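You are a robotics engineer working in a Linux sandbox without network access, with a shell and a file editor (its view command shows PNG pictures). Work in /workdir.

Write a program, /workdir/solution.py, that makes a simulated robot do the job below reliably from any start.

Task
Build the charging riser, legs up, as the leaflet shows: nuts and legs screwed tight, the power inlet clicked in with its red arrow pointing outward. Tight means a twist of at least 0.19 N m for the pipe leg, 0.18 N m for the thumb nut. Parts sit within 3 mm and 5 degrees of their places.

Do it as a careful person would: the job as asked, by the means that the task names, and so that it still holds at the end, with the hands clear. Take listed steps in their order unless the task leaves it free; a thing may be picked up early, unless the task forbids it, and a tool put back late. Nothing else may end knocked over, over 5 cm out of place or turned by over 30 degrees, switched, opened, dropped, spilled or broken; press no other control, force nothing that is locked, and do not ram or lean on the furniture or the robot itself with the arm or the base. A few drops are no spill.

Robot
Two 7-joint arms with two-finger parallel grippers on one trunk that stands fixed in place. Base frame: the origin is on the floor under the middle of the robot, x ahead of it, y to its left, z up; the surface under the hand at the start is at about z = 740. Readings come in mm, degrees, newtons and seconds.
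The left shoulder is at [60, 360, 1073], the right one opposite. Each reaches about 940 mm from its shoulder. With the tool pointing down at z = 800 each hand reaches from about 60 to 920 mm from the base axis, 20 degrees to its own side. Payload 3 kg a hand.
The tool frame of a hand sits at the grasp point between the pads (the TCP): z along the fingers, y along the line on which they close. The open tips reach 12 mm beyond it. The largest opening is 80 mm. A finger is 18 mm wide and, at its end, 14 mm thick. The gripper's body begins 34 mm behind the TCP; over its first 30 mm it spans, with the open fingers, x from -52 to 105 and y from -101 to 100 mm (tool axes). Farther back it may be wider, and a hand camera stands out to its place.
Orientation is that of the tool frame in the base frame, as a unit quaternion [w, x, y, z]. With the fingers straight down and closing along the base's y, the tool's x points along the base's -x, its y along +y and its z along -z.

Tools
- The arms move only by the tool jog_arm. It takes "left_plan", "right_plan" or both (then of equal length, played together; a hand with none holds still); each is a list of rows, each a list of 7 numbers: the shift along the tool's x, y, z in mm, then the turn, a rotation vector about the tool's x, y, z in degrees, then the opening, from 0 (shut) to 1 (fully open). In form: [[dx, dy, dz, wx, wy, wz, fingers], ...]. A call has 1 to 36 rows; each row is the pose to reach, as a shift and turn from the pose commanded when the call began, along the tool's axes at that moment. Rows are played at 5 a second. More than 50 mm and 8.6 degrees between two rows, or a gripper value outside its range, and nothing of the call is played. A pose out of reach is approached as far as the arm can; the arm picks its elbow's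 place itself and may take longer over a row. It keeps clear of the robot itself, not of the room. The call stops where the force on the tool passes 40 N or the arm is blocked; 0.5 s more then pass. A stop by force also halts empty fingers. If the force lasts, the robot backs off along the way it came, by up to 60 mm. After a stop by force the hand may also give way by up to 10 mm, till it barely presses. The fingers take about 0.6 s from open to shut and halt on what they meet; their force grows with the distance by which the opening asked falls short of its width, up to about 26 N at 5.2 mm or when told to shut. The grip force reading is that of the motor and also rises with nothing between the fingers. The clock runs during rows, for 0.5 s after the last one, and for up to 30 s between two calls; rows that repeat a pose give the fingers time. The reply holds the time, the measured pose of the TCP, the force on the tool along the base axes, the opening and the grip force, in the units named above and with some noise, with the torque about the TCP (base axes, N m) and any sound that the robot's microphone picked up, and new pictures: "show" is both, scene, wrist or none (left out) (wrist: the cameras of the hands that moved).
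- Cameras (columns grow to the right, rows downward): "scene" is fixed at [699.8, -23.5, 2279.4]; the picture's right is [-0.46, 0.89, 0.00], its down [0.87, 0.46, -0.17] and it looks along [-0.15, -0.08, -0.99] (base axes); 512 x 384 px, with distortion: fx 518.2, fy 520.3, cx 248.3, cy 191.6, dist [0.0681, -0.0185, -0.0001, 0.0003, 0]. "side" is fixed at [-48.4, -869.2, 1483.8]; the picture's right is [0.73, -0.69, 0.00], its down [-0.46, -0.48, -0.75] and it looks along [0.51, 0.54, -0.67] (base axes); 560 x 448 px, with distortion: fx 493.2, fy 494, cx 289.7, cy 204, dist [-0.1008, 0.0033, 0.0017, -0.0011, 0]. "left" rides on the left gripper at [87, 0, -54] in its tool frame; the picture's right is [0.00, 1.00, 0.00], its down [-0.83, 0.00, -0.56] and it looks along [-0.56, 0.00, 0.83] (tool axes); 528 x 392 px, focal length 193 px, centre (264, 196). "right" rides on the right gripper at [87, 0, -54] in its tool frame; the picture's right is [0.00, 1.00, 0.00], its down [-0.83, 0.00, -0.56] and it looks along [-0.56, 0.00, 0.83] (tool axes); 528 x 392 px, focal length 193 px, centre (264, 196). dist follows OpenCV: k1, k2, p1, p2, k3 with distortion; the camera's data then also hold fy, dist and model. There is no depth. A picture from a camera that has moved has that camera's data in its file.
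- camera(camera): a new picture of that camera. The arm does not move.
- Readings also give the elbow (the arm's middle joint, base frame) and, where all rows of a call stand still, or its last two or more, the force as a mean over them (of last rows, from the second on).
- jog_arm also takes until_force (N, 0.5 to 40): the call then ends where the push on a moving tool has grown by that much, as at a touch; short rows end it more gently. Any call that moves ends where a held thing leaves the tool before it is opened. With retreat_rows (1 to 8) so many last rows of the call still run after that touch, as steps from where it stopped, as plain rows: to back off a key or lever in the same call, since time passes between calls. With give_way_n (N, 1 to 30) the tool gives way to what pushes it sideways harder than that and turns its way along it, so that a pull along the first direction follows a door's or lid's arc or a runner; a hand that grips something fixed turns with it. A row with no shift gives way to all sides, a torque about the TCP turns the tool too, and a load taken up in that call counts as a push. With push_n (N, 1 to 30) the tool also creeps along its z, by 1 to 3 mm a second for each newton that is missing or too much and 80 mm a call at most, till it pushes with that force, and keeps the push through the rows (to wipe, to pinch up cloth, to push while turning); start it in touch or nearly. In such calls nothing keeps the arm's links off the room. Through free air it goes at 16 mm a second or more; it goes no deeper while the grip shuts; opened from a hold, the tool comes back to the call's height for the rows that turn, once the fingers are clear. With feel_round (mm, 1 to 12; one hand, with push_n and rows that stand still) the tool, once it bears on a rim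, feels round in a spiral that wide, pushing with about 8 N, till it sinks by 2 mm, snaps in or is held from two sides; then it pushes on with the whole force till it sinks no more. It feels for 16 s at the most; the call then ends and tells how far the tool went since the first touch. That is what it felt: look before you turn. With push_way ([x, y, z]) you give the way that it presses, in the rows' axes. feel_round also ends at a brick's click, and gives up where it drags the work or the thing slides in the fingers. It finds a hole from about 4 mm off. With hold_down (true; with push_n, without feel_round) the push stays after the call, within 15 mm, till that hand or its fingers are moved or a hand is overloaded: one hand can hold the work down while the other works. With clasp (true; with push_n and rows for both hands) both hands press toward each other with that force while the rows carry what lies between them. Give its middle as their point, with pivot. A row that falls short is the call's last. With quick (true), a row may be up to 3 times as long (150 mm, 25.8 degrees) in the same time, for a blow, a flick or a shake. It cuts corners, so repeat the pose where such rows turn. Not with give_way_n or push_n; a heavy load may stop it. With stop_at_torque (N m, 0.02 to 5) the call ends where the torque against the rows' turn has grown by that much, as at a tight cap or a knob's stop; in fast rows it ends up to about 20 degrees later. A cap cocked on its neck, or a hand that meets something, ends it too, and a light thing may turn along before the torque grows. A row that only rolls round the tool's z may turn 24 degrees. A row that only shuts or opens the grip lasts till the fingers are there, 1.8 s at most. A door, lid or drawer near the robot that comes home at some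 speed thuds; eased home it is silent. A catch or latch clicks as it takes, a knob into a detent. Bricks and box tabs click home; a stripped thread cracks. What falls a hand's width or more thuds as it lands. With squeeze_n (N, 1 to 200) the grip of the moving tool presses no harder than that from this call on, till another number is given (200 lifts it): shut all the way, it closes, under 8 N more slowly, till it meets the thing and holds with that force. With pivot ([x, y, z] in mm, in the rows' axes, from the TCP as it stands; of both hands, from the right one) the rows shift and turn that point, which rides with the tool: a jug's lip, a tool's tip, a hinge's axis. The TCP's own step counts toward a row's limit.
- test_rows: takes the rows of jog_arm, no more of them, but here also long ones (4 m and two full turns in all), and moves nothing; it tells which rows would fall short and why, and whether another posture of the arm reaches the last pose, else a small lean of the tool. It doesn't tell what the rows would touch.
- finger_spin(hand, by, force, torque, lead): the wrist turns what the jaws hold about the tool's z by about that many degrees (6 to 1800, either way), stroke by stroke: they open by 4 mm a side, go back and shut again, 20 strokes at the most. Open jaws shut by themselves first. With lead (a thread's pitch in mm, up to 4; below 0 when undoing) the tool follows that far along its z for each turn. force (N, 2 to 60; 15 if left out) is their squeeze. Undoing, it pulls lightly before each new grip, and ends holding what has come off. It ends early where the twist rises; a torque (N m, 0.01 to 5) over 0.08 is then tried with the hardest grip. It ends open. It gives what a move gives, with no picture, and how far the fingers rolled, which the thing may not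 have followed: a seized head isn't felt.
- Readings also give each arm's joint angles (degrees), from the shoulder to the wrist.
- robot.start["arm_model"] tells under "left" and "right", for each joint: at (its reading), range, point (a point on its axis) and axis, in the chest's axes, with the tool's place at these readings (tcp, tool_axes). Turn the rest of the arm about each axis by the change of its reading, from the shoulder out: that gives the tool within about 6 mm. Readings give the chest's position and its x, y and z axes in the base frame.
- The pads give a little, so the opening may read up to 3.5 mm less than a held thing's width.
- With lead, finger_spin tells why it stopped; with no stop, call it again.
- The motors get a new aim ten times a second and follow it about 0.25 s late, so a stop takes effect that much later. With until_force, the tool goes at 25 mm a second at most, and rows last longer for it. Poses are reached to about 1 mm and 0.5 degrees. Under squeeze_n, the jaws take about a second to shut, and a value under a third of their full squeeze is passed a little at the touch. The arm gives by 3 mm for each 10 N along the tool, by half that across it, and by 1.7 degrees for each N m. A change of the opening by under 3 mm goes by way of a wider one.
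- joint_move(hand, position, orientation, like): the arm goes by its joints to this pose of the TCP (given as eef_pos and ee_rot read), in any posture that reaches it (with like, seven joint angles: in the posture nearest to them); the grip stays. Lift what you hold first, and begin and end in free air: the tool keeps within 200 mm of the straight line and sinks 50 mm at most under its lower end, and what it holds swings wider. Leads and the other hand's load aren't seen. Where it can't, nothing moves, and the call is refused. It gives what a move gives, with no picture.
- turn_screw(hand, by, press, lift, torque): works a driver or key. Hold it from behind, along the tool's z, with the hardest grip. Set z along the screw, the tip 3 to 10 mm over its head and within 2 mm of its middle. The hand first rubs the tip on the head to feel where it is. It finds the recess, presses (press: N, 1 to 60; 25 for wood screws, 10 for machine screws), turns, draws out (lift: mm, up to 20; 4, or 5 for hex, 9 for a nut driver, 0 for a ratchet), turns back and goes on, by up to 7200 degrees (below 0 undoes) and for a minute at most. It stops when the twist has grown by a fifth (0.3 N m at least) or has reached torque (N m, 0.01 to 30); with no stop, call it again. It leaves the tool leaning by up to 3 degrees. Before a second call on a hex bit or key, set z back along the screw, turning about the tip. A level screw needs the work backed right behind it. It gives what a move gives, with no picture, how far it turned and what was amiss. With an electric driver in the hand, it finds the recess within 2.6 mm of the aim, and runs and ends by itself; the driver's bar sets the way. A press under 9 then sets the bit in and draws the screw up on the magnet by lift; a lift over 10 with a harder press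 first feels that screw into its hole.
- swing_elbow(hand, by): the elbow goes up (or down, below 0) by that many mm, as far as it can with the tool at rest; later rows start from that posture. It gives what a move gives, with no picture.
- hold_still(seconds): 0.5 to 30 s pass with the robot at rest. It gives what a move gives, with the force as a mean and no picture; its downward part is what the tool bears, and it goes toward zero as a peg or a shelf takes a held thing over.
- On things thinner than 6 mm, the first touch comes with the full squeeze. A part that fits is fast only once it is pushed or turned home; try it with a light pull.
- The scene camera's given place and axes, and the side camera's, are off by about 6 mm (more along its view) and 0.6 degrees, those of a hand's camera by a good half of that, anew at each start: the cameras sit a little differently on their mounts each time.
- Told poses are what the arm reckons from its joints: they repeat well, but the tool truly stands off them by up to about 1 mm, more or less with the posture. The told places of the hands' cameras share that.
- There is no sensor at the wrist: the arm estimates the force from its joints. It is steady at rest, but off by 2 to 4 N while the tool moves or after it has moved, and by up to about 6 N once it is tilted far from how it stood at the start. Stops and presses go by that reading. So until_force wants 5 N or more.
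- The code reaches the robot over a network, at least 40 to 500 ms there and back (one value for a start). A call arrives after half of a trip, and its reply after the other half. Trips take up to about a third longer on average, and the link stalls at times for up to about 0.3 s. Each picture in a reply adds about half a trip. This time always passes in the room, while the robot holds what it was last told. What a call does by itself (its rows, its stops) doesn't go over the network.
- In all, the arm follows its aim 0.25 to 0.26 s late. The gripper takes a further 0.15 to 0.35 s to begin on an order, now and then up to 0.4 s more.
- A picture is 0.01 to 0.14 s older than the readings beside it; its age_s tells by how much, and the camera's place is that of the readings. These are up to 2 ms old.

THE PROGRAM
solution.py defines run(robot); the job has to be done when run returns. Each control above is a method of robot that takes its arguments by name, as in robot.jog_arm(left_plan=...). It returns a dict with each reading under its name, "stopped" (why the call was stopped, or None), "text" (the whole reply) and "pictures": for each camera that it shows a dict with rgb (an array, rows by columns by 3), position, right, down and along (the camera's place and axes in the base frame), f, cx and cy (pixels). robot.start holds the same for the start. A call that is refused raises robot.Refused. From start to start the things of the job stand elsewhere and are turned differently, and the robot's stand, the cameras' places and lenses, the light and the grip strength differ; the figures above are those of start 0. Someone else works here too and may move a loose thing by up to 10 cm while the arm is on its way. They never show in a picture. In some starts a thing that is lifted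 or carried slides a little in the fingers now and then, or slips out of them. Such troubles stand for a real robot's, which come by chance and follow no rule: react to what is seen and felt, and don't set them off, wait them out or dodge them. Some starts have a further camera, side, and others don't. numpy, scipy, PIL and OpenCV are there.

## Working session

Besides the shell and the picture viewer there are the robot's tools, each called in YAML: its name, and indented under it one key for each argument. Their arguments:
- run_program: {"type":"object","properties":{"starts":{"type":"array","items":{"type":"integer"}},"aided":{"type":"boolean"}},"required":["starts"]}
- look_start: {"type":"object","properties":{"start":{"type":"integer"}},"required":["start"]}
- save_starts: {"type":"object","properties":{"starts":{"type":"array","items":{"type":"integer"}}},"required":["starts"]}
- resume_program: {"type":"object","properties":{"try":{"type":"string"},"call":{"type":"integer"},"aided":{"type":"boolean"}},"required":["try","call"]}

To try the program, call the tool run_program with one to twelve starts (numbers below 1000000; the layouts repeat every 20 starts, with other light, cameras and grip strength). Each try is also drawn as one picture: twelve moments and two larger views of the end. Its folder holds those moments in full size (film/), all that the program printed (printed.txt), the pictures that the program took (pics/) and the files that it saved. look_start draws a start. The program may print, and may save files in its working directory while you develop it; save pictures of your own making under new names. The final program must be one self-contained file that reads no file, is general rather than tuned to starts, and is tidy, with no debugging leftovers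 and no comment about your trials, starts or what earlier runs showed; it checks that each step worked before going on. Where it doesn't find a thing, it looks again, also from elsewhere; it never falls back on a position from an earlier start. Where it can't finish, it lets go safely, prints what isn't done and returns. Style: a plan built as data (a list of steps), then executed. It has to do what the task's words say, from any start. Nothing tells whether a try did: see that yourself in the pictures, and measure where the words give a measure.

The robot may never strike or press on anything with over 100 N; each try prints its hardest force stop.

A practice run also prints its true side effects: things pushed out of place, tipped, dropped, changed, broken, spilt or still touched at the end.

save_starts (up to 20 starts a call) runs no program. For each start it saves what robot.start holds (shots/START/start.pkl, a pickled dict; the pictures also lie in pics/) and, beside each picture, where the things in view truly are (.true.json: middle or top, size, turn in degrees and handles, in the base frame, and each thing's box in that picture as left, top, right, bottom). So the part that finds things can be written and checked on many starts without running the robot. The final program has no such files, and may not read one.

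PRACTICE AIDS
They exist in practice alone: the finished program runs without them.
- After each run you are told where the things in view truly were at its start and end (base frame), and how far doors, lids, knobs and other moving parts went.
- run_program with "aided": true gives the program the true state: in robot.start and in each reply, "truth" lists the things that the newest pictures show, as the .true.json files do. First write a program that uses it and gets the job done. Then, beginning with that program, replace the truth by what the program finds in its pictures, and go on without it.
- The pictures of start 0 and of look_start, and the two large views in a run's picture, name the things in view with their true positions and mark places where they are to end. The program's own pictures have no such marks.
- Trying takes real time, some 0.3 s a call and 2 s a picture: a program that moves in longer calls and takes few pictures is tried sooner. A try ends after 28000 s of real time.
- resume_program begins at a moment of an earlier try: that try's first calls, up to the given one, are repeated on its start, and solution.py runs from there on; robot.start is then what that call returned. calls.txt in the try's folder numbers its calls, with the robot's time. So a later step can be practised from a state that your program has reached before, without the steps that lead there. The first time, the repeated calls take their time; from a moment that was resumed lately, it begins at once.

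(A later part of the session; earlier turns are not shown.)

```bash
cd /workdir && cat src/f_work.py
```

```text
# ---------------------------------------------------------------- planning

HIGH, LOW = 110, 45     # heights over a grasp from which the hand looks at the part
MOST_LEAN = 50          # of the hand in picking up
REGRASP_COST = 30       # in degrees of lean, as all costs of grasps are


@dataclass
class Grasp:
    arm: Arm
    part: Part
    hold: np.ndarray        # the tool's pose in the part's frame
    opening: float          # on the way down
    direct: bool            # whether it also reaches the seat
    cramped: bool           # whether something seems to be in the way of the hand
    blocked: bool           # whether something surely is
    cost: float

    @property
    def tool(self):
        return self.part.pose @ self.hold


def hold_of(kind, turn=0, lean=0):
    return pose_of(z=kind.hub, rz=turn) @ pose_of(ry=lean) @ pose_of(z=kind.grip - kind.hub) @ FINGERS_DOWN


def width_between(kind, hold):
    return kind.waist or np.ptp(kind.corners @ hold[:3, 1])


def is_snagged(kind, hold):
    """Whether the part itself is in the way of the fingers or of the palm."""
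    x, y, z = apply(inv(hold), kind.skin).T
    return z.min() < -PALM or ((abs(x) < 10) & (abs(y) > width_between(kind, hold) / 2 + 2) & (z < TIPS)).any()


def centred(pose, tool, hold):
    """A part's pose once the fingers, in closing, have squared it and pushed it to the middle between them."""
    held, across = tool @ inv(hold), tool[:3, 1] * (1, 1, 0)
    position = pose[:3, 3] + across * (across @ (held - pose)[:3, 3])
    return pose_of(*position, rz=yaw_of(held @ inv(pose))) @ pose_of(*-pose[:3, 3]) @ pose


def placings(arm, hold, place, step=None):
    """The tool poses within reach that put a part, held like this, at the place."""
    period = step.kind.symmetry if step and step.kind.symmetry else 20
    tools = [place @ pose_of(rz=turn) @ hold for turn in range(0, 360, period)]
    return [tool for tool in tools
            if not (step and step.slots and abs(tool[:3, 1] @ place[:3, 0]) < 0.7) and arm.linkage.reaches(tool)]


def rate_grasp(arm, part, hold, direct, relief):
    """The grasp with this hold, drawn back a little if that frees the fingers. None if it cannot be made."""
    kind, tool, linkage = part.kind, part.pose @ hold, arm.linkage
    if lean_of(tool) > MOST_LEAN or abs(tool[2, 1]) > (0.6 if kind.symmetry else 0.3) or is_snagged(kind, hold):
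        return None
    if not (linkage.reaches(tool) and linkage.reaches(raised(tool, HIGH))):
        return None
    width, options = width_between(kind, hold), []
    for back, gap in itertools.product((0, 2.5, 5), (18, 8)):
        room = relief.elbow_room(linkage.body(tool, width, width + gap) - back * tool[:3, 2])
        options.append((80 / (room + gap / 8) + 6 * back if room > 0 else 110 - room + 3 * back, back, gap, room))
    cost, back, gap, room = min(options)
    depth = max(0, -relief.headroom(linkage.body(tool) - back * tool[:3, 2]))
    failures = sum(1 + 2 * (other.arm is arm) + 2 * np.allclose(other.hold, hold, atol=(0.3, 0.3, 0.3, 10))
                   for other in part.failed)
    cost += (REGRASP_COST * (not direct) + depth + 8 * failures + 60 * abs(tool[2, 1]) + lean_of(tool) / 5
             + 3 * ((linkage.posture(tool)[6] - WRIST_MIDDLE) / WRIST_SPAN) ** 2
             + 20 * (linkage.bearing(tool) * arm.outward < -60))
    return Grasp(arm, part, hold @ pose_of(z=-back), width + gap, direct, room < 0, depth > 20, cost)


def best_grasp(arms, bench, parts, step):
    """The best grasp for one of the parts, or None. The first arm is preferred."""
    kind, seat, best = step.kind, bench.seat(step), None
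    turns = {0: range(0, 360, 15), 180: (90, 270)}.get(kind.symmetry, range(0, 360, 90))
    reliefs = {part: bench.relief(without=part) for part in parts}

    @cache
    def can_seat(arm, turn):
        return bool(placings(arm, hold_of(kind, turn), seat, step))

    def handicap(lean, shift):
        return abs(lean) + norm(shift)

    ways = itertools.product(range(-174, 180, 6), [(0, 0, 0), *kind.spare_hubs])
    for lean, shift in sorted(ways, key=lambda way: handicap(*way)):
        if best and best.cost < handicap(lean, shift) + REGRASP_COST:
            break
        for arm, part, turn in itertools.product(arms, parts, turns):
            sits_true = not lean and (tilt_of(part.pose) < 1 or kind is PLATE)
            direct = sits_true and can_seat(arm, turn if kind.symmetry else 0)
            grasp = rate_grasp(arm, part, pose_of(*shift) @ hold_of(kind, turn, lean), direct, reliefs[part])
            if grasp:
                grasp.cost += handicap(lean, shift) + 3 * (arm is not arms[0]) + norm((part.pose - seat)[:2, 3]) / 200
                best = grasp if not best or grasp.cost < best.cost else best
    return best


def clearing_grasp(arms, bench, grasp):
    """A grasp with which a part that is in the way of this grasp can be put aside, or None."""
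    for part in bench.in_the_way(grasp.arm.linkage.body(grasp.tool, grasp.opening)):
        other = part is not grasp.part and best_grasp(arms, bench, [part], bench.next_step(part.kind))
        if other and not other.cramped:
            return replace(other, direct=False)
    return None


def way_out(arms, bench, part, step):
    """The shift along the floor after which a flat part lies level and is easiest to take, or None."""
    relief, points, options = bench.relief(), apply(part.pose, part.kind.skin), []
    is_prop = Relief(bench.table, solids_of([part])).heights > bench.table
    obstacles = bench.relief()
    obstacles.heights[is_prop] = bench.table
    for way in ring(1, 0, 16):
        for shift in np.outer(range(16, 90, 12), way):
            if obstacles.headroom(points + shift, 2) < -3:
                break
            floors = points[:, 2] - relief.clearances(points + shift, 4)
            if floors.max() < np.median(floors) + 2:
                lying = pose_of(*(part.middle + shift)[:2], floors.max(), rz=yaw_of(part.pose))
                grasp = best_grasp(arms, bench, [Part(part.kind, lying)], step)
                options += [(grasp.cost + norm(shift) / 10, shift)] if grasp and not grasp.cramped else []
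    return min(options, key=lambda option: option[0])[1] if options else None


def most_upright(load, opening):
    """The pose of a held part over the origin in which it is as upright as the floor lets the hand make it."""
    hold, fingers = inv(load.pose), fingers_skin(opening)
    for turn in sorted(range(-180, 180, 3), key=abs):
        pose = pose_of(0, 0, 0, *hold[:3, 1] * turn)
        pose = raised(pose, -apply(pose, load.kind.corners)[:, 2].min())
        tool = pose @ hold
        fall = max(0, 6 - apply(tool, HAND_SKIN)[:, 2].min(), 1 - apply(tool, fingers)[:, 2].min())
        topples = tilt_of(pose) > 7 and apply(pose, load.kind.middle)[2] > load.kind.radius + 10
        if fall < 4 + abs(turn) / 14 and lean_of(tool) < 80 and not topples:
            break
    return raised(pose, fall)


def resting_places(arms, bench, step):
    """Level poses on the table at which the first arm has room to put its load down, the handiest first."""
    arm, relief = arms[0], bench.relief()
    attitude = most_upright(arm.load, arm.opening)
    hold, may_roll = attitude @ inv(arm.load.pose), tilt_of(attitude) > 1
    takers = [other for other in arms if placings(other, hold_of(step.kind), bench.seat(step))]

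    def cost(spot):
        place, room, depth = spot
        strain = sum(max(0, abs(norm((place - user.linkage.shoulder)[:2]) - 560) - 170) for user in {arm, *takers[:1]})
        walled = relief.headroom(ring(110, 45) + place, 20) < 0
        return (2 * strain + 40 * walled + 3000 / min(room, 45) + norm(place - arm.pose[:3, 3]) / 10
                - may_roll * min(depth, 80) / 2)

    def room_for(tool):
        body = arm.body(raised(tool, 3), arm.opening, arm.opening + 14)
        return relief.elbow_room(body) - abs(arm.roll_to(tool)) / 100

    if step.kind is PLATE and bench.battens is not None:
        yield from (tool @ inv(hold) for tool in sorted(placings(arm, hold, bench.battens, step), key=room_for)[::-1])
    places = []
    for place, _, _ in sorted(bench.free_spots(step.kind), key=cost):
        if all(norm(place - other) > 45 for other in places):
            places.append(place)
            tools = []
            for tool in sorted(placings(arm, hold, pose_of(*place)), key=room_for, reverse=True):
                if room_for(tool) > 8 and all(tool[:3, 1] @ other[:3, 1] < 0.6 for other in tools):
                    tools.append(tool)
                    yield tool @ inv(hold)
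                    if not (may_roll or step.kind.symmetry):
                        break


# ---------------------------------------------------------------- the work

ATTEMPTS = 12           # for one step
PRESS = 27              # N, with the fingertips
PROBES = np.vstack([(0, 0, 0), ring(1.1, 0, 6), ring(2.2, 0, 10)])      # shifts with which a seat is felt for
TIGHT = 0.26            # N m
FINAL_TURN = 24         # on top of that, as the torque reading is coarse
MOST_TWIST = 0.55       # N m, in the final turn, unless the fingers slip first


class Assembler:
    def __init__(self, robot):
        self.arms = [Arm(robot, "left"), Arm(robot, "right")]      # the first is at work, the other keeps away
        self.bench = None
        self.taken_from = None
        self.has_shoved = False
        self.flaws = []

    @property
    def arm(self):
        return self.arms[0]

    # -------- moving about

    def use(self, arm):
        """Makes this the arm at work."""
        for other in self.arms:
            if other is not arm and norm((other.pose - other.rest)[:3, 3]) > 30:
                self.travel(other.rest, 80, other)
        self.arms.sort(key=lambda other: other is not arm)

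    def travel(self, goal, jaws=None, arm=None):
        """Takes the hand up, across and down to the goal, no higher than the things on the way require."""
        arm = arm or self.arm
        arm.raise_elbow()
        if arm.linkage.posture(goal) is None:
            raise Trouble(f"a place is beyond the {arm.side} arm's reach")
        height = max(arm.aim[2, 3], goal[2, 3])
        if self.bench:
            relief = self.bench.relief()
            for pose in arm.route(goal, 12)[:-1]:
                body = arm.body(pose, arm.opening, jaws or arm.opening)
                height = max(height, pose[2, 3] + 12 - relief.headroom(body, 12))
        twisted = abs(arm.joints - arm.usual_joints).max() > 75 and norm((goal - arm.aim)[:2, 3]) > 60 and not arm.load
        if twisted or arm.tangled:
            height = max(height + 50, TABLE_HEIGHT + 240 + (arm.load.kind.grip if arm.load else 0))
            arm.untangle(at_height(goal, height))
        start = at_height(arm.aim, height)
        ascent = line(arm.aim, start) + [start] if abs(height - arm.aim[2, 3]) > 1 else []
        arm.follow(ascent + [at_height(pose, height) for pose in arm.route(goal) + [goal]], jaws)
        if height > goal[2, 3] + 0.1:
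            arm.move(goal)

    def cleared(self, arm, pose):
        """The pose, raised as far as the open hand needs to keep off everything."""
        return raised(pose, max(0, 10 - self.bench.relief().headroom(arm.body(pose, 80), 12))) if self.bench else pose

    def look_from(self, goal):
        """A picture from the goal, or from as near it as the arm reaches."""
        for back in range(0, 300, 20):
            pose = self.cleared(self.arm, pose_of(-back) @ goal)
            if self.arm.linkage.reaches(pose):
                self.travel(pose, 80)
                break
        return self.arm.look()

    def views_round(self, place, height):
        """Pictures of a place from four sides, taken one by one by the arm that gets round it best."""
        def poses(arm):
            frame = pose_of(*place, rz=arm.linkage.bearing(pose_of(*place)))
            for turn in range(0, 360, 90):
                options = (frame @ pose_of(ry=lean) @ pose_of(z=height, rz=turn) for lean in (0, -20, 20, -40))
                options = (self.cleared(arm, pose @ FINGERS_DOWN) for pose in options)
                yield from itertools.islice(filter(arm.linkage.reaches, options), 1)

        rounds = {arm: list(poses(arm)) for arm in self.arms}
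        merits = {arm: sum(1 - lean_of(pose) / 80 for pose in rounds[arm]) + (arm is self.arm) for arm in self.arms}
        self.use(max(merits, key=merits.get))
        for pose in sorted(rounds[self.arm], key=lambda pose: self.arm.linkage.posture(pose)[6]):
            yield self.look_from(pose)

    # -------- finding things

    def find_board(self):
        """The board's rough pose, seen from where the hands are or else from other places."""
        ahead_of_robot = pose_of(550, 0, TABLE_HEIGHT + BOARD_HEIGHT)
        for ahead, aside in ((None, None), (480, 200), (400, 330), (620, 200)):
            for arm in self.arms if ahead else []:
                self.travel(pose_of(ahead, aside * arm.outward, TABLE_HEIGHT + 320) @ FINGERS_DOWN, 80, arm)
            views = [arm.look() for arm in self.arms]
            board, score = spot(BOARD.marks, views, ahead_of_robot, 350, range(-90, 90, 3))
            if score > 0.25:
                return max((board, board @ pose_of(rz=180)), key=lambda pose: sum(
                    fit(BOARD, [view], pose, ALL_AXES, reaches=(8, 4, 2, 1.5))[1] for view in views))
        raise Trouble("the board is nowhere to be seen")

    def calibrate_camera(self, board):
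        """Learns how the camera of the arm at work sits and how it shows the table. Returns the board's pose."""
        side, mount, views = self.arm.outward, self.arm.camera.mount, []
        for height, turn, tip, lean in ((160, 0, 0, -20), (100, -90, 0, -30), (100, -170, 0, 0), (110, -80, -30, 0)):
            place = board[:3, 3] + (-30, 55 * side, height)
            views.append(self.look_from(pose_of(*place, tip * side, lean) @ pose_of(rz=turn * side) @ FINGERS_DOWN))
        board, agreement = calibrate(views, board)
        note("calibrated", vector_of(board), agreement, vector_of(self.arm.camera.mount))  #DEV
        if agreement < 0.7:
            self.arm.camera.mount = mount
            raise Trouble("the pictures of the board do not agree")
        around = grid(range(-200, 180, 10), range(-290, 291, 10), [-BOARD_HEIGHT])
        around = apply(board, around[(abs(around[:, :2]) > (135, 250)).any(1)])
        colours = [sample(view.rgb, view.pixels(around)[None])[0][view.shows(view.pixels(around))] for view in views]
        self.arm.camera.table_colour = np.median(np.vstack(colours), axis=0)
        return board

    def overviews(self, arm, board, turn=0):
        """Pictures of this arm's side of the table, taken one by one."""
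        side = arm.outward
        for x, y in ((-120, 140), (90, 280), (140, 480), (-90, 460)):
            self.use(arm)
            yield self.look_from(pose_of(*board[:3, 3] + (x, y * side, 220), rz=-turn * side) @ FINGERS_DOWN)
< truncated lines 296-471 >
...grasp.hold), round(score, 2), "seen %.1f" % (inv(arm.pose) @ (seen - pose))[0, 3])  #DEV
        self.draw_out()

    def draw_out(self):
        """Slides a part out from under whatever overhangs it, and lifts it."""
        arm, relief = self.arm, self.bench.relief()
        top = apply(arm.pose @ arm.load.pose, arm.load.kind.skin)
        top[:, 2] = top[:, 2].max()
        if top[0, 2] < self.bench.table + BATTEN_HEIGHT and relief.headroom(top, 2) < 0:
            body = arm.body(raised(arm.pose, 2), arm.opening)
            shifts = np.vstack([ring(distance, 1, 16) for distance in (12, 20, 28, 36, 44)])
            shift = max(shifts, key=lambda shift: min(4, relief.elbow_room(body + shift)))
            arm.move(pose_of(*shift) @ arm.aim, stride=6)
        arm.move(raised(arm.aim, 30), stride=20)

    # -------- putting down

    def check_load(self):
        """Looks how the part sits in the fingers now, as it may have slid down or turned. Returns the picture."""
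        arm, kind, view = self.arm, self.arm.load.kind, self.arm.look()
        shape, pose = kind.shape, arm.pose @ arm.load.pose
        _, guess = view.match(shape, pose, 12)
        turned, agreement = fit(shape, [view], guess, [X, Y, Z, RY], arm.pose)
        guess = max((raised(pose, -drop) for drop in np.arange(-3, 9, 0.7)), key=lambda at: view.match(shape, at, 0)[0])
        slid, slid_agreement = fit(shape, [view], guess, [Z])
        note("load", vector_of(inv(arm.pose) @ turned @ inv(arm.load.pose)), round(agreement, 2), round((slid - pose)[2, 3], 2), round(slid_agreement, 2), "SLID" * bool(abs(slid - pose)[2, 3] > 1.2), "TURNED" * bool(slid_agreement < 0.55 * agreement))  #DEV
        if max(agreement, slid_agreement) > 0.4:
            is_turned = (np.radians(tilt_of(inv(pose) @ turned)) * kind.size > 1.6
                         and slid_agreement < (0.8 if kind is PLATE else 0.55) * agreement)
            arm.load.pose = inv(arm.pose) @ (turned if is_turned or slid_agreement < 0.3 else slid)
        return view

    def let_go(self, gap=14):
        arm = self.arm
        arm.load = None
        arm.set_jaws(arm.opening + gap)
        arm.move(raised(arm.aim, LOW + 10), stride=20)

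    def resting_place(self, step):
        """The place on the table from which the held part is best taken up again."""
        attitude, rated = most_upright(self.arm.load, self.arm.opening), []
        for place in itertools.islice(resting_places(self.arms, self.bench, step), 30):
            grasp = best_grasp(self.arms, self.bench, [Part(step.kind, place @ attitude)], step)
            rated.append((grasp.cost if grasp else np.inf, place))
            if rated[-1][0] < 25 + (15 + max(0, tilt_of(attitude) - 30)) * (tilt_of(attitude) > 1):
                break
        return min(rated, key=lambda entry: entry[0])[1] if rated else self.taken_from @ inv(attitude)

    def set_down(self):
        """Puts the held part on the table, upright or as nearly so as the hold allows."""
        arm, step = self.arm, self.bench.next_step(self.arm.load.kind)
        place = self.resting_place(step)
        self.travel(raised(place, 18) @ most_upright(arm.load, arm.opening) @ inv(arm.load.pose))
        self.check_load()
        target = place @ most_upright(arm.load, arm.opening)
        note("set down", vector_of(target), "tilt", round(tilt_of(target)), "lean", round(lean_of(target @ inv(arm.load.pose))))  #DEV
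        arm.play(line(arm.aim, raised(target, 8) @ inv(arm.load.pose)))
        arm.feel_toward(raised(target, -3) @ inv(arm.load.pose))
        may_roll = tilt_of(target) > 1 or lean_of(arm.pose) > 40
        self.bench.record(Part(step.kind, target, doubtful=may_roll))
        self.let_go()
        if may_roll:
            self.look_round(step)

    # -------- seating

    def gap(self, step):
        """How high the held part stands over its seat."""
        return (self.arm.pose @ self.arm.load.pose - self.bench.seat(step))[2, 3]

    def seating_pose(self, step, hold):
        """The handiest pose of the tool that has a part, held like this, in its seat."""
        arm, relief = self.arm, self.bench.relief()

        def worth(tool):
            wound_up = arm.linkage.roll_sign * (arm.linkage.posture(tool)[6] - WRIST_MIDDLE) < 0
            room = relief.elbow_room(arm.linkage.body(tool))
            return room + 3 * bool(step.pitch and wound_up) - abs(arm.roll_to(tool)) / 100

        tools = placings(arm, hold, self.bench.seat(step), step)
        if not tools:
            raise Trouble(f"the seat is out of reach with the {step.kind.name} held like this")
        return max(tools, key=worth)

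    def check_board(self, step):
        """Looks, from over the seat, at the held part and at the board."""
        arm, seat = self.arm, self.bench.seat(step)
        if not self.bench.follow_board(self.check_load(), Part(step.kind, arm.pose @ arm.load.pose)):
            arm.move(raised(arm.aim, 150))
            self.bench.follow_board(arm.look(), Part(step.kind, arm.pose @ arm.load.pose))
        elif norm(self.bench.seat(step) - seat) < 15:
            return
        raise Trouble("the board does not lie as it did")

    def enters(self, step, tool):
        """Feels down toward the tool's pose at the seat, and tells whether the held part goes in."""
        self.arm.feel_toward(raised(tool, step.rest - 4))
        note("touch gap", round(self.gap(step), 1), "rest", step.rest, "entry", step.entry, (tool @ self.arm.load.pose - self.bench.seat(step))[:3, 3].round(1))  #DEV
        if self.gap(step) > min(step.rest + 4, (step.rest + step.entry) / 2):
            return False
        if step.push:
            self.arm.feel_toward(raised(tool, -6), step.push)
        return not step.push or self.gap(step) < step.entry - 4

    def lower_in(self, step):
        """Lines the held part up with its seat and puts it in, feeling round if it meets the rim."""
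        arm, bench = self.arm, self.bench
        turn = inv(bench.seat(step)) @ self.seating_pose(step, inv(arm.load.pose)) @ arm.load.pose

        def tool_at(height, shift=()):
            return pose_of(*shift) @ raised(bench.seat(step), height) @ turn @ inv(arm.load.pose)

        if step.kind is PLATE:      # it goes end first between the studs
            start = pose_of(*(arm.aim - tool_at(0))[:2, 3]) @ tool_at(step.entry + 16)
            self.travel(self.cleared(arm, start) if arm.linkage.reaches(start) else arm.aim)
        shifts, felt = PROBES[:7], []
        for _ in range(2):
            self.travel(tool_at(step.entry + 16))
            self.check_board(step)
            for shift in shifts:
                arm.move(tool_at(step.entry + 3, shift), stride=8)
                if self.enters(step, tool_at(0, shift)):
                    return
                felt.append((self.gap(step), *shift))
                arm.move(tool_at(step.entry + 3, shift), stride=8)
            shifts = PROBES[np.argsort(-PROBES @ min(felt)[1:])]    # from the side on which it sank deepest
        raise Trouble(f"the {step.kind.name} does not go into its seat")

    def go_over_seat(self, step):
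        """Brings an empty hand over the part that stands in the seat, and returns the pose in which it holds it."""
        hold = raised(hold_of(step.kind), step.rest)
        self.use(max(self.arms, key=lambda arm: bool(placings(arm, hold, self.bench.seat(step), step))))
        tool = self.seating_pose(step, hold)
        self.travel(raised(tool, LOW), width_between(step.kind, hold) + 18)
        return tool

    def press_home(self, step):
        """Presses on the part with shut fingers, and tells whether it is down and, if it clicks, has clicked."""
        arm, top = self.arm, raised(self.bench.seat(step), step.kind.height)
        home = pose_of(*top[:2, 3], top[2, 3] + TIPS, rz=yaw_of(arm.aim @ FINGERS_DOWN)) @ FINGERS_DOWN
        arm.move(raised(home, step.entry + 25), 0)
        arm.move(raised(home, step.entry + 3))
        arm.feel_toward(raised(home, -3))
        for _ in range(4):
            arm.feel_toward(raised(home, -12), PRESS if step.push else TOUCH)
            gap = (arm.pose - home)[2, 3]
            note("pressed gap", round(gap, 1), arm.sounds)  #DEV
            is_home = arm.sounds[-1:] in (["snap"], ["click"]) and abs(gap) < 4 if step.clicks else -7 < gap < 1
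            if is_home or not step.push:
                break
        arm.move(raised(home, LOW))
        arm.set_jaws(60)
        return is_home

    def screw_tight(self, step):
        """Turns the gripped part stroke by stroke, and tells whether it has withstood the tightening torque."""
        arm, stalls, turned, idle = self.arm, 0, 0, []
        arm.load, width, top, thread = None, arm.opening, arm.pose[:3, 3], 360 * step.rest / step.pitch
        while turned < thread + 900:
            if turned or arm.wrist_room(1) < 60:
                arm.set_jaws(width + 8)
                arm.play(rolls(arm.aim, arm.wrist_room(-1)))
            angle, before, start = arm.wrist_room(1), arm.pose, arm.aim.copy()
            start[:3, 3] = top - (0, 0, step.pitch * min(thread, turned + angle) / 360)
            idle.append(arm.twist)      # the reading has an offset, and the stop counts from zero at the least
            growth = max(0.05, np.mean(idle) + TIGHT - max(0, arm.twist))
            stopped = arm.play([arm.aim, start] + rolls(start, angle), 0, stop_at_torque=float(growth))
            angle = wrapped(yaw_of(inv(before) @ arm.pose) - 150) + 150
            turned += max(angle, 10)
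            note("stroke", round(angle), round(turned), stopped, (arm.pose - self.bench.seat(step))[:2, 3])  #DEV
            stalls = stalls + (angle < 60) if stopped else 0
            if stalls >= (1 if turned > thread else 4):
                arm.play(rolls(arm.aim, FINAL_TURN, 4), stop_at_torque=MOST_TWIST)
                return True
        return False

    def take_home(self, step):
        """Screws or presses the part home that stands in its seat, held or not. Tells whether it felt right."""
        load = self.arm.load
        is_true = load and norm(apply(load.pose, (0, 0, step.kind.grip))) < 3 and lean_of(load.pose) < 2
        if load and not (step.pitch and is_true):
            self.let_go(8 if step.slots else 14)
        if not load or (step.pitch and not is_true):
            tool = self.go_over_seat(step)
            if step.pitch:
                self.arm.feel_toward(tool)
                self.arm.set_jaws(0)
        if step.pitch:
            is_tight = abs(self.arm.opening + 1 - step.kind.waist) < 3.5 and self.screw_tight(step)
            self.let_go()
            return is_tight
        return self.press_home(step) if step.push or (step.slots and not load) else True

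    def looks_seated(self, step):
        kind, view = step.kind, self.arm.look()
        self.bench.follow_board(view)
        seat = self.bench.seat(step)
        pose, agreement = fit(kind.shape, [view], seat, level_axes(kind, seat))
        note("seated?", vector_of(inv(seat) @ pose)[[0, 1, 5]], round(agreement, 2), "colour %.2f" % view.colour_share(kind, seat), "match %.2f" % view.match(kind.shape, seat, 2)[0])  #DEV
        return (agreement > 0.35 and norm(vector_of(inv(seat) @ pose)) < 3 and not is_reversed(kind, view, pose)
                and view.match(kind.shape, seat, 2)[0] > 0.3 and view.colour_share(kind, seat) > 0.5)

    def fasten(self, step):
        """Takes the part home, and checks that by touch and by eye."""
        kind, bench = step.kind, self.bench
        felt_right = self.take_home(step)
        if not (self.looks_seated(step) and felt_right):
            note("DOUBT felt", felt_right)  #DEV
            self.look_round(step)
            if bench.take_seated(step):
                is_amiss = step.slots and not felt_right
            else:
                is_amiss = not felt_right or (len(bench.stock(kind)) >= bench.needed(kind) and not step.pitch)
            if is_amiss:
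                raise Trouble(f"the {kind.name} is not in its seat")
            self.flaws += [f"a {kind.name} may not be fast"] * (not felt_right)
        bench.fitted.append(Part(kind, bench.seat(step)))
        bench.loose = [part for part in bench.loose if norm(part.middle - bench.fitted[-1].middle) > 15]

    # -------- carrying out the plan

    def bring(self, step):
        """Picks a part up and lowers it into its seat or else sets it down handier. Tells whether it is in."""
        grasp = self.choose_grasp(step)
        self.pick_up(grasp)
        if grasp.direct:
            self.lower_in(step)
        else:
            self.set_down()
        return grasp.direct

    def free_hand(self):
        """Takes the hand up after some trouble, and puts down what it holds."""
        arm = self.arm
        if not arm.load and arm.jaws < arm.opening - 5:
            arm.set_jaws(arm.opening + 8)
        with contextlib.suppress(Shortfall):
            arm.move(raised(arm.aim, 40), stride=12)
        if arm.load:
            self.set_down()

    def carry_out(self, step):
        troubled, second_chances = False, 2
        for _ in range(ATTEMPTS):
            try:
                if troubled:
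                    self.free_hand()
                    self.look_round(step)
                    troubled = False
                if second_chances and self.bench.take_seated(step):
                    second_chances -= 1
                elif not self.bring(step):
                    continue
                self.fasten(step)
                return
            except Stuck:
                raise
            except Trouble as trouble:
                print(f"Fitting a {step.kind.name}: {trouble}; trying again.")
                note("TROUBLE", trouble)  #DEV
                troubled = True
        raise Stuck(f"a {step.kind.name} could not be fitted")

    def withdraw(self, troubled):
        """Takes the hands, empty, to their rest, and tells whether that has worked."""
        for attempt in range(4):
            with contextlib.suppress(Trouble):
                if troubled or attempt:
                    self.free_hand()
                self.use(None)
                return True
        return False


def run(robot):
    assembler, done = Assembler(robot), 0
    try:
        assembler.survey()
        for step in PLAN:
            note("STEP", done, step.kind.name, step.seat)  #DEV
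            assembler.carry_out(step)
            done += 1
    except Exception as trouble:    # whatever it is, the hands still have to be freed
        print(f"Stopped: {trouble}. Not fitted: {', '.join(step.kind.name for step in PLAN[done:])}.")
        import traceback; traceback.print_exc(file=TRACE); TRACE.flush()  #DEV
    else:
        flaws = " and ".join(assembler.flaws)
        print(f"All parts are fitted, but {flaws}." if flaws else "The riser is built.")
    if not assembler.withdraw(troubled=done < len(PLAN)):
        print("The hands could not be withdrawn.")
```

```bash
cd /workdir && sed -n 290,475p src/f_work.py
```

```text
    def overviews(self, arm, board, turn=0):
        """Pictures of this arm's side of the table, taken one by one."""
        side = arm.outward
        for x, y in ((-120, 140), (90, 280), (140, 480), (-90, 460)):
            self.use(arm)
            yield self.look_from(pose_of(*board[:3, 3] + (x, y * side, 220), rz=-turn * side) @ FINGERS_DOWN)

    def survey(self):
        """Finds the board, calibrates both cameras on it and looks over the table."""
        for _ in range(3):
            try:
                board, views, heights = self.find_board(), [], {}
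                for arm in list(self.arms):
                    self.use(arm)
                    board = self.calibrate_camera(board)
                    heights[arm.camera] = board[2, 3]
                    views += self.overviews(arm, board)
                board = at_height(board, np.mean(list(heights.values())))
                for camera, height in heights.items():      # both are to see the board equally high
                    camera.mount = raised(camera.mount, height - board[2, 3])
                self.bench = Bench(board, views)
                note("parts", *[f"\n   {p.kind.name} {vector_of(p.pose)[[0, 1, 2, 5]].round()} {p.score:.2f}" for p in sorted(self.bench.loose, key=lambda p: p.kind.name)])  #DEV
                return
            except Trouble as trouble:
                print(f"Survey: {trouble}; trying again.")
        raise Stuck("the table could not be surveyed")

    def hollowness(self, pose):
        """Looks into the end of a lying leg that this pose takes for its top, and tells how like the bore that is."""
        end, yaw = apply(pose, 2 * LEG.middle), np.degrees(np.arctan2(-pose[1, 2], -pose[0, 2]))
        tools = [pose_of(*end + (0, 0, LOW), rz=yaw + turn) @ FINGERS_DOWN for turn in (0, 35, -35)]
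        view = self.look_from(next(filter(self.arm.linkage.reaches, tools), tools[0]))
        darkness = sample(view.shades["bore"], view.pixels(apply(pose, [ring(8, LEG.height)]))).mean()
        return darkness + view.match(LEG.shape, pose, 2)[0]

    def examine(self, kind, place):
        """Settles whether a part of this kind lies at the place, and how."""
        note("examine", kind.name, place)  #DEV
        bench, views = self.bench, list(self.views_round(place, LOW + max(kind.height, kind.size)))
        if seen := views and bench.make_out(kind, views, place):
            if bench.is_over_board(seen):
                bench.follow_board(views[0], seen)
            if kind is LEG and abs(tilt_of(seen.pose) - 90) < 45:
                seen.pose = max(seen.pose, seen.pose @ pose_of(z=kind.height, ry=180), key=self.hollowness)
            bench.record(seen)
        bench.drop_doubts(kind, place)

    def look_for(self, kind, wanted, views):
        """Examines what may be a part of this kind till so many are known, using no more views than it takes."""
        def doubts():
            parts = sorted(self.bench.loose, key=lambda part: -part.score)
            return [part.middle for part in parts if part.kind is kind and part.doubtful]

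        def leads():
            yield from doubts()
            for view in views:
                self.bench.notice(view)
                yield from doubts()
                yield from self.bench.strays(kind, view)

        places, tried = leads(), []
        while len(self.bench.stock(kind)) < wanted and (place := next(places, None)) is not None:
            if all(norm(place - other) > 12 for other in tried):
                tried.append(place)
                self.examine(kind, place)

    def look_round(self, step):
        """Looks for a part that has gone missing: in its seat if the hand is near that, and then round the hand."""
        kind, place, bench = step.kind, self.arm.pose[:3, 3], self.bench
        seat = apply(raised(bench.seat(step), step.rest), kind.middle)
        if norm((place - seat)[:2]) < 60:
            self.examine(kind, seat)
        self.look_for(kind, bench.needed(kind), self.views_round((*place[:2], bench.table), 210))

    def search(self, kind):
        """Looks over the whole table, from ever other sides, till a part of this kind is known."""
        rounds = itertools.product((0, 90, 170), list(self.arms))
        self.look_for(kind, 1, (view for turn, arm in rounds for view in self.overviews(arm, self.bench.board, turn)))
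        if not self.bench.stock(kind):
            raise Stuck(f"no {kind.name} is to be seen")

    # -------- picking up

    def shove(self, part, step):
        """Moves a flat part into the open with shut fingers, and tells whether there was a way to.

        One that leans on something is pushed off that by its upper edge, a level one is dragged by its top.
        """
        bench, points = self.bench, apply(part.pose, part.kind.skin)
        bench.loose.remove(part)
        if part.leans:
            downhill = part.pose[:3, 2] * (1, 1, 0) / norm(part.pose[:2, 2])
            edge = points[points[:, 2] > points[:, 2].max() - 3]
            shift, starts = 42 * downhill, edge[::3] - 20 * downhill - (0, 0, 11)
        else:
            shift = way_out(self.arms, bench, part, step)
            starts = [] if shift is None else [apply(part.pose, 2 * part.kind.middle)]
        relief, options = bench.relief(), []
        bench.loose.append(part)
        for arm, start in itertools.product(self.arms, starts):
            for tool in placings(arm, raised(FINGERS_DOWN, TIPS), pose_of(*start)):
                room = relief.elbow_room(np.vstack(arm.body(tool, 0) + np.linspace(0, 1, 4)[:, None, None] * shift))
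                cost = norm(start - part.middle) + abs(arm.linkage.posture(tool)[6] - WRIST_MIDDLE) / 10
                options += [(cost + 80 / room + 20 * (arm is not self.arm), arm, tool)] if room > 0 else []
        note("shove", part.leans, shift, len(options))  #DEV
        if not options:
            return False
        _, arm, tool = min(options, key=lambda option: option[0])
        self.use(arm)
        self.travel(raised(tool, 25), 0)
        part.pose, part.doubtful = pose_of(*shift / 2) @ part.pose, True
        if part.leans:
            arm.feel_toward(tool)
            arm.feel_toward(pose_of(*shift) @ arm.aim, 2 * TOUCH)
        else:
            arm.feel_toward(raised(tool, -8))
            arm.play(line(arm.aim, pose_of(*shift) @ arm.aim, 3), push_n=TOUCH)
        return True

    def choose_grasp(self, step):
        """A grasp for a part that the step needs, first for one that lies on the board, or for one in its way."""
        self.search(step.kind)
        parts = self.bench.stock(step.kind)
        on_board = [part for part in parts if self.bench.is_over_board(part)]
        grasp = best_grasp(self.arms, self.bench, on_board, step) or best_grasp(self.arms, self.bench, parts, step)
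        if clearing := grasp and grasp.cramped and clearing_grasp(self.arms, self.bench, grasp):
            note("clearing", clearing.part.kind.name, clearing.part.middle, clearing.cost, grasp.cost)  #DEV
            return clearing
        part = grasp.part if grasp else parts[0]
        is_awkward = not grasp or (grasp.cramped and (part.failed or (part.leans and part.kind is PLATE)))
        if is_awkward and step.kind.symmetry and tilt_of(part.pose) < 50 and not self.has_shoved:
            self.has_shoved = self.shove(part, step)
            if self.has_shoved:
                raise Trouble(f"the {step.kind.name} had to be moved into the open")
        self.has_shoved = False     # shoving and grasping take turns
        if not grasp or grasp.blocked:
            self.bench.loose = [part for part in self.bench.loose if part not in parts]
            raise Trouble(f"no {step.kind.name} is within reach")
        note("grasp", step.kind.name, grasp.arm.side, vector_of(grasp.tool @ FINGERS_DOWN), "hold", vector_of(grasp.hold @ FINGERS_DOWN)[2:3], round(lean_of(grasp.hold)), grasp.opening, grasp.direct, round(grasp.cost, 1))  #DEV
        return grasp

    def look_at(self, grasp):
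        """Looks at the part twice on the way down to its grasp, and brings its pose up to date."""
        part, kind, views = grasp.part, grasp.part.kind, []
        for height in (HIGH, LOW):
            self.travel(raised(grasp.tool, height), grasp.opening)
            views.append(self.arm.look())
            if height == HIGH:
                self.bench.notice(views[0])
            pose, score = recognise(kind, views[-1], [part.pose])
            shift = norm(apply(pose, kind.middle) - part.middle)
            note("look", kind.name, height, vector_of(inv(part.pose) @ pose), round(score, 2))  #DEV
            if score < 0.15 or (shift > 6 if part.examined else height == LOW and (shift > 2.5 or score < 0.4)):
                raise Trouble(f"the {kind.name} does not lie as it did")
            part.pose = pose if score > SEEN else part.pose
        pose, agreement = fit(kind.shape, views, part.pose, level_axes(kind, part.pose) + [Z])
        note("height", vector_of(inv(part.pose) @ pose), round(agreement, 2))  #DEV
        is_off = abs((pose - part.pose)[2, 3]) > 3.5 and pose[2, 3] > self.bench.table
        if is_reversed(kind, views[-1], part.pose) or (not part.examined and (is_off or agreement < 0.55)):
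            raise Trouble(f"the {kind.name} needs a closer look")

    def pick_up(self, grasp):
        arm, part, kind = grasp.arm, grasp.part, grasp.part.kind
        self.use(arm)
        part.doubtful = True    # till it is in the hand
        part.failed.append(grasp)
        self.look_at(grasp)
        arm.play(line(arm.aim, grasp.tool @ pose_of(z=-25)))
        if arm.feel_toward(grasp.tool):
            if norm((arm.pose - grasp.tool)[:3, 3]) > 5:
                raise Trouble(f"the hand met something beside the {kind.name}")
            arm.move(arm.aim @ pose_of(z=-1))
        arm.set_jaws(0)
        if abs(arm.opening + 1 - width_between(kind, grasp.hold)) > 3.5:
            raise Trouble(f"the fingers did not close on the {kind.name}")
        self.bench.loose.remove(part)
        self.taken_from = part.pose
        pose = centred(part.pose, arm.pose, grasp.hold)
        seen, score = fit(kind.shape, [arm.look()], pose, [X], pose_of(rz=yaw_of(arm.pose)), (6, 3, 1.5))
        has_shifted = score > 0.4 and norm(seen - pose) > 2
        arm.load = Part(kind, inv(arm.pose) @ (seen if has_shifted else pose))
        note("gripped", vector_of(arm.load.pose @ grasp.hold), round(score, 2), "seen %.1f" % (inv(arm.pose) @ (seen - pose))[0, 3])  #DEV
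        self.draw_out()

    def draw_out(self):
        """Slides a part out from under whatever overhangs it, and lifts it."""
```

```bash
cd /workdir && cat src/e_bench.py
```

```text
# ---------------------------------------------------------------- the workbench

SEEN, SURE = 0.35, 0.5      # the least scores of a part that counts as seen, and as seen beyond doubt


@dataclass(eq=False)
class Part:
    kind: Kind
    pose: np.ndarray
    score: float = 1.0
    doubtful: bool = False      # it has to be examined before it is taken
    examined: bool = False      # its pose was found from all sides
    failed: list = field(default_factory=list)     # the grasps that were tried on it

    @property
    def middle(self):
        return apply(self.pose, self.kind.middle)

    @property
    def leans(self):
        return tilt_of(self.pose) > 14


class Relief:
    """A map of how high things stand on the table."""
    PITCH, CORNER, CELLS = 2.0, np.array([0, -1000]), (600, 1000)

    def __init__(self, table, things):
        self.heights = np.full(self.CELLS, table, np.float32)
        solids = [apply(pose, solid) for solids, pose in things for solid in solids]
        for solid in sorted(solids, key=lambda solid: solid[:, 2].max()):
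            cv2.fillConvexPoly(self.heights, cv2.convexHull(self.cells(solid)[:, ::-1]), solid[:, 2].max())
        self.widened = {0: self.heights}

    def cells(self, points):
        return ((points[:, :2] - self.CORNER) / self.PITCH).round().astype(np.int32)

    def clearances(self, points, margin=0):
        """How far each point stays above everything that lies within the margin beside it."""
        if margin not in self.widened:
            size = 2 * round(margin / self.PITCH) + 1
            self.widened[margin] = cv2.dilate(self.heights, cv2.getStructuringElement(cv2.MORPH_ELLIPSE, (size, size)))
        points = np.atleast_2d(points)
        rows, columns = np.clip(self.cells(points), 0, np.array(self.CELLS) - 1).T
        return points[:, 2] - self.widened[margin][rows, columns]

    def headroom(self, points, margin=0):
        return self.clearances(points, margin).min()

    def elbow_room(self, points):
        """The widest margin, of a few, with which the points are clear; below zero by how many of them are not."""
        for margin in (20, 12, 8, 4, 2):
            clashes = (self.clearances(points, margin) < -0.5).sum()
            if not clashes:
                return margin
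        return -(clashes + 4 * (self.clearances(points) < -0.5).sum()) / 10


def solids_of(parts):
    return [(part.kind.shape.solids, part.pose) for part in parts]


class Bench:
    """Where the board, the fixtures and the parts were last seen."""

    def __init__(self, board, views):
        self.board, self.mat, self.table = board, board, board[2, 3] - BOARD_HEIGHT
        self.loose, self.fitted = [], []
        self.on_table = list(apply(board, BOARD_SOLIDS[0]))
        rack, score = spot(RACK.marks, views, raised(board, RACK_HEIGHT - BOARD_HEIGHT), 550, range(-90, 90, 2))
        self.rack = fit(RACK, views, rack, [X, Y, RZ])[0] if score > 0.35 else None
        leaflet, score = spot(LEAFLET_OUTLINE, views, board @ pose_of(300, 0, -BOARD_HEIGHT), 135, range(-30, 31))
        self.leaflet = leaflet if score > 0.25 else None
        self.battens = None
        note("fixtures", vector_of(inv(board) @ self.rack), vector_of(inv(board) @ leaflet), score)  #DEV
        for view in views:
            self.notice(view)
        for part in self.loose:
            part.doubtful = part.score < SURE

    def seat(self, step):
        return self.board @ pose_of(*step.seat)

    def stock(self, kind):
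        return [part for part in self.loose if part.kind is kind and not part.doubtful]

    def needed(self, kind):
        return sum(step.kind is kind for step in PLAN[len(self.fitted):])

    def next_step(self, kind):
        return next(step for step in PLAN[len(self.fitted):] + PLAN if step.kind is kind)

    def is_over_board(self, part):
        points = apply(inv(self.board) @ part.pose, part.kind.skin)
        return (abs(points) < BOARD_SOLIDS[0].max(0))[:, :2].all(1).any()

    def ground(self):
        """The relief of the table, the board and the rack, without their studs."""
        slabs = (BOARD_SOLIDS[:1], self.board), (RACK_SOLIDS[:1], self.rack)
        return Relief(self.table, [slab for slab in slabs if slab[1] is not None])

    def relief(self, without=None):
        fixtures = ((BOARD_SOLIDS, self.board), (MAT_SOLIDS, self.mat), (RACK_SOLIDS, self.rack),
                    (BATTEN_SOLIDS, self.battens), (LEAFLET_SOLIDS, self.leaflet))
        parts = [part for part in self.loose + self.fitted if part is not without]
        return Relief(self.table, [fixture for fixture in fixtures if fixture[1] is not None] + solids_of(parts))

    def depths_on_table(self, places):
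        """How far each place lies inside the area in which the table is known to be."""
        outline = cv2.convexHull(np.float32(self.on_table)[:, :2].copy())
        return np.array([cv2.pointPolygonTest(outline, place[:2].tolist(), True) for place in places])

    def free_spots(self, kind):
        """Places on the table with room for a part and the fingers, each with that room and its depth on the table."""
        relief, places = self.relief(), grid(range(300, 900, 16), range(-700, 700, 16), [self.table])
        room = cv2.distanceTransform(np.uint8(relief.heights < self.table + 1), cv2.DIST_L2, 5) * relief.PITCH
        spots = zip(places, room[tuple(relief.cells(places).T)] - kind.radius, self.depths_on_table(places))
        return [(place, room, depth) for place, room, depth in spots if room > 6 and depth > 0]

    def follow_board(self, view, *held):
        """Brings the board's pose up to date, as it lies loose. Tells whether it was seen."""
        view = view.without(self.fitted + list(held))

        def near(guess):
            return max((fit(BOARD, [view], guess, [X, Y, Z, RZ], reaches=reaches)
                        for reaches in ((3, 2, 1.5), (12, 8, 4, 2, 1.5))), key=lambda result: result[1])

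        board, agreement = near(self.board)
        if agreement < SURE:
            board, agreement = near(spot(BOARD.marks, [view], self.board, 120, range(-30, 31, 3))[0])
            agreement -= 0.2
        note("board", vector_of(inv(self.board) @ board), round(agreement, 2))  #DEV
        if agreement >= SURE:
            for part in self.fitted:
                part.pose = board @ inv(self.board) @ part.pose
            self.board = board
        return agreement >= SURE

    def unexplained(self, view, parts):
        """The pixels that show neither the hand, nor the leaflet, nor one of these parts."""
        mask = view.clear.copy()
        for solids, pose in solids_of(parts) + [(LEAFLET_SOLIDS, self.leaflet)] * (self.leaflet is not None):
            view.blank(mask, solids, pose)
        return mask

    def guesses(self, kind, view, ground):
        """For each patch of the picture that may be an upright part of this kind, the poses that it might have."""
        if kind is PLATE:
            for floor in (BATTEN_HEIGHT, 0):
                middle = pose_of(*view.tool[:2, 3], self.table + floor + kind.height)
                pose, _ = spot(PLATE_OUTLINE, [view], middle, 270, range(-90, 90, 2))
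                yield [raised(pose, -kind.height)]
            return
        for floor in self.table + np.array([0, RACK_HEIGHT, BOARD_HEIGHT]):
            for place in view.blobs(kind, floor)[:12]:
                if abs(ground.headroom(place)) < 2:
                    yaws = yaw_of(self.board) + np.arange(0, kind.symmetry or 1, 250 / kind.radius)
                    yield [pose_of(*place, rz=yaw) for yaw in yaws]

    def notice(self, view):
        """Records the upright loose parts that the picture shows."""
        ground = self.ground()
        unexplained = self.unexplained(view, self.fitted + [part for part in self.loose if part.examined])

        def is_new(kind, pose):
            return sample(unexplained, view.pixels(apply(pose, [[(0, 0, kind.core[0])]])))[0, 0] > 0.5

        for kind in filter(self.needed, (LEG, PLATE, FLANGE, COIL, FOAM, INLET, NUT, GLIDE)):
            sightings = [Part(kind, *recognise(kind, view, poses), doubtful=True)
                         for poses in self.guesses(kind, view, ground) if is_new(kind, poses[0])]
            for part in sorted(sightings, key=lambda part: -part.score):
                if part.score > SEEN and is_new(kind, part.pose):
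                    view.blank(unexplained, kind.shape.solids, part.pose)
                    self.record(part)

    def record(self, seen):
        """Adds a sighting to the list of loose parts, or brings the part that it shows up to date."""
        if seen.kind is PLATE and self.battens is None and seen.pose[2, 3] > self.table + 5:
            self.battens = seen.pose
        if seen.score > 0.55:
            self.on_table.append(seen.middle)
        for part in self.loose:
            if part.kind is seen.kind and norm((part.middle - seen.middle)[:2]) < 24:
                if seen.examined:
                    part.pose, part.doubtful, part.examined = seen.pose, False, True
                elif seen.score > part.score - 0.2 and not part.examined:
                    part.pose = seen.pose
                part.score = max(part.score, seen.score)
                return
        self.loose.append(seen)

    def stray_plates(self, view):
        """The places at which the plate's outline shows, whatever it has fallen on, the likeliest first."""
        view = copy.copy(view)
        view.clear = self.unexplained(view, [])
        middles = [pose_of(*view.tool[:2, 3], self.table + height) for height in (12, 28, 44)]
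        spots = [spot(PLATE_OUTLINE, [view], middle, 270, range(-90, 90, 3), PLATE.shade) for middle in middles]
        return [pose[:3, 3] for pose, score in sorted(spots, key=lambda found: -found[1]) if score > 0.25]

    def strays(self, kind, view):
        """The places of patches that have the kind's colour and outline but no explanation, the likeliest first."""
        if kind is PLATE:
            return self.stray_plates(view)
        covers = [part for part in self.loose + self.fitted if part.kind is not PLATE or kind.shade == PLATE.shade]
        unexplained = self.unexplained(view, covers)
        if kind.shade == "dark":
            off_mat, off_board = np.ones((2, *unexplained.shape), np.float32)
            view.blank(off_mat, MAT_SOLIDS, self.mat)
            view.blank(off_board, BOARD_SOLIDS[:1], self.board)
            unexplained *= np.maximum(off_mat, 1 - off_board)
        ground, patches = self.ground(), []
        for pixel, area in view.patches(kind, unexplained):
            ray = (view.on_level(pixel, self.table + height) for height in range(60, 0, -2))
            place = next(place for place in ray if ground.headroom(place) < 18)
            area *= (apply(inv(view.pose), place)[2] / view.focus) ** 2
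            if 0.5 < area / kind.size / kind.radius < 9 and self.depths_on_table([place])[0] > -160:
                poses = [pose_of(*place) @ attitude for tilt in kind.tilts for attitude in kind.attitudes(tilt)]
                patches.append((max(view.match(kind.shape, pose, 12)[0] for pose in poses), place))
        note("strays", *[(round(float(a), 2), b.round()) for a, b in patches])  #DEV
        return [place for likeness, place in sorted(patches, key=lambda patch: -patch[0]) if likeness > 0.45]

    def make_out(self, kind, views, place):
        """The loose part that the pictures show at the place, set level if it nearly is, or None."""
        pose, score = identify(kind, views, place)
        if np.radians(min(tilt_of(pose), lean_of(pose))) * kind.size < 2.2:
            middle, yaw = apply(pose, kind.middle), yaw_of(pose if kind.symmetry else self.board)
            pose = pose_of(*middle, rz=yaw) @ pose_of(rx=180 * (tilt_of(pose) > 90)) @ pose_of(*-kind.middle)
            pose, _ = fit(kind.shape, views, pose, level_axes(kind, pose) + [Z])
        elif not kind.symmetry:
            pose = pose @ pose_of(rz=np.degrees(np.arctan2(pose[2, 1], pose[2, 0])))    # its y becomes level
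        note("examined", kind.name, apply(pose, kind.middle), "tilt %.0f score %.2f" % (tilt_of(pose), score))  #DEV
        sunk = max(0, self.table - apply(pose, kind.corners)[:, 2].min())
        seen = Part(kind, raised(pose, sunk), score, examined=True)
        others = self.fitted + [part for part in self.loose if part.kind is not kind and not part.doubtful]
        alike = Relief(self.table, solids_of(part for part in others if part.kind.shade == kind.shade))
        return seen if score > (SEEN if kind is PLATE else 0.24) and alike.headroom(seen.middle) > -3 else None

    def drop_doubts(self, kind, place):
        self.loose = [part for part in self.loose
                      if not (part.doubtful and part.kind is kind and norm(part.middle - place) < 15)]

    def in_the_way(self, points):
        """The loose parts that these points come too near."""
        return [part for part in self.loose if not part.doubtful and Relief(0, solids_of([part])).headroom(points, 2) < 0]

    def take_seated(self, step):
        """Strikes a part off the loose ones if it has fallen into the step's seat, and tells whether one has."""
        for part in self.stock(step.kind):
            pose = inv(self.seat(step)) @ part.pose
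            askew = max(abs(wrapped(yaw_of(pose), step.kind.symmetry or 1)), tilt_of(pose))
            highest = step.entry if step.slots else step.rest + 3.5
            if norm(apply(pose, step.kind.middle)[:2]) < 4 and pose[2, 3] < highest and askew < 12:
                self.loose.remove(part)
                return True
        return False
```

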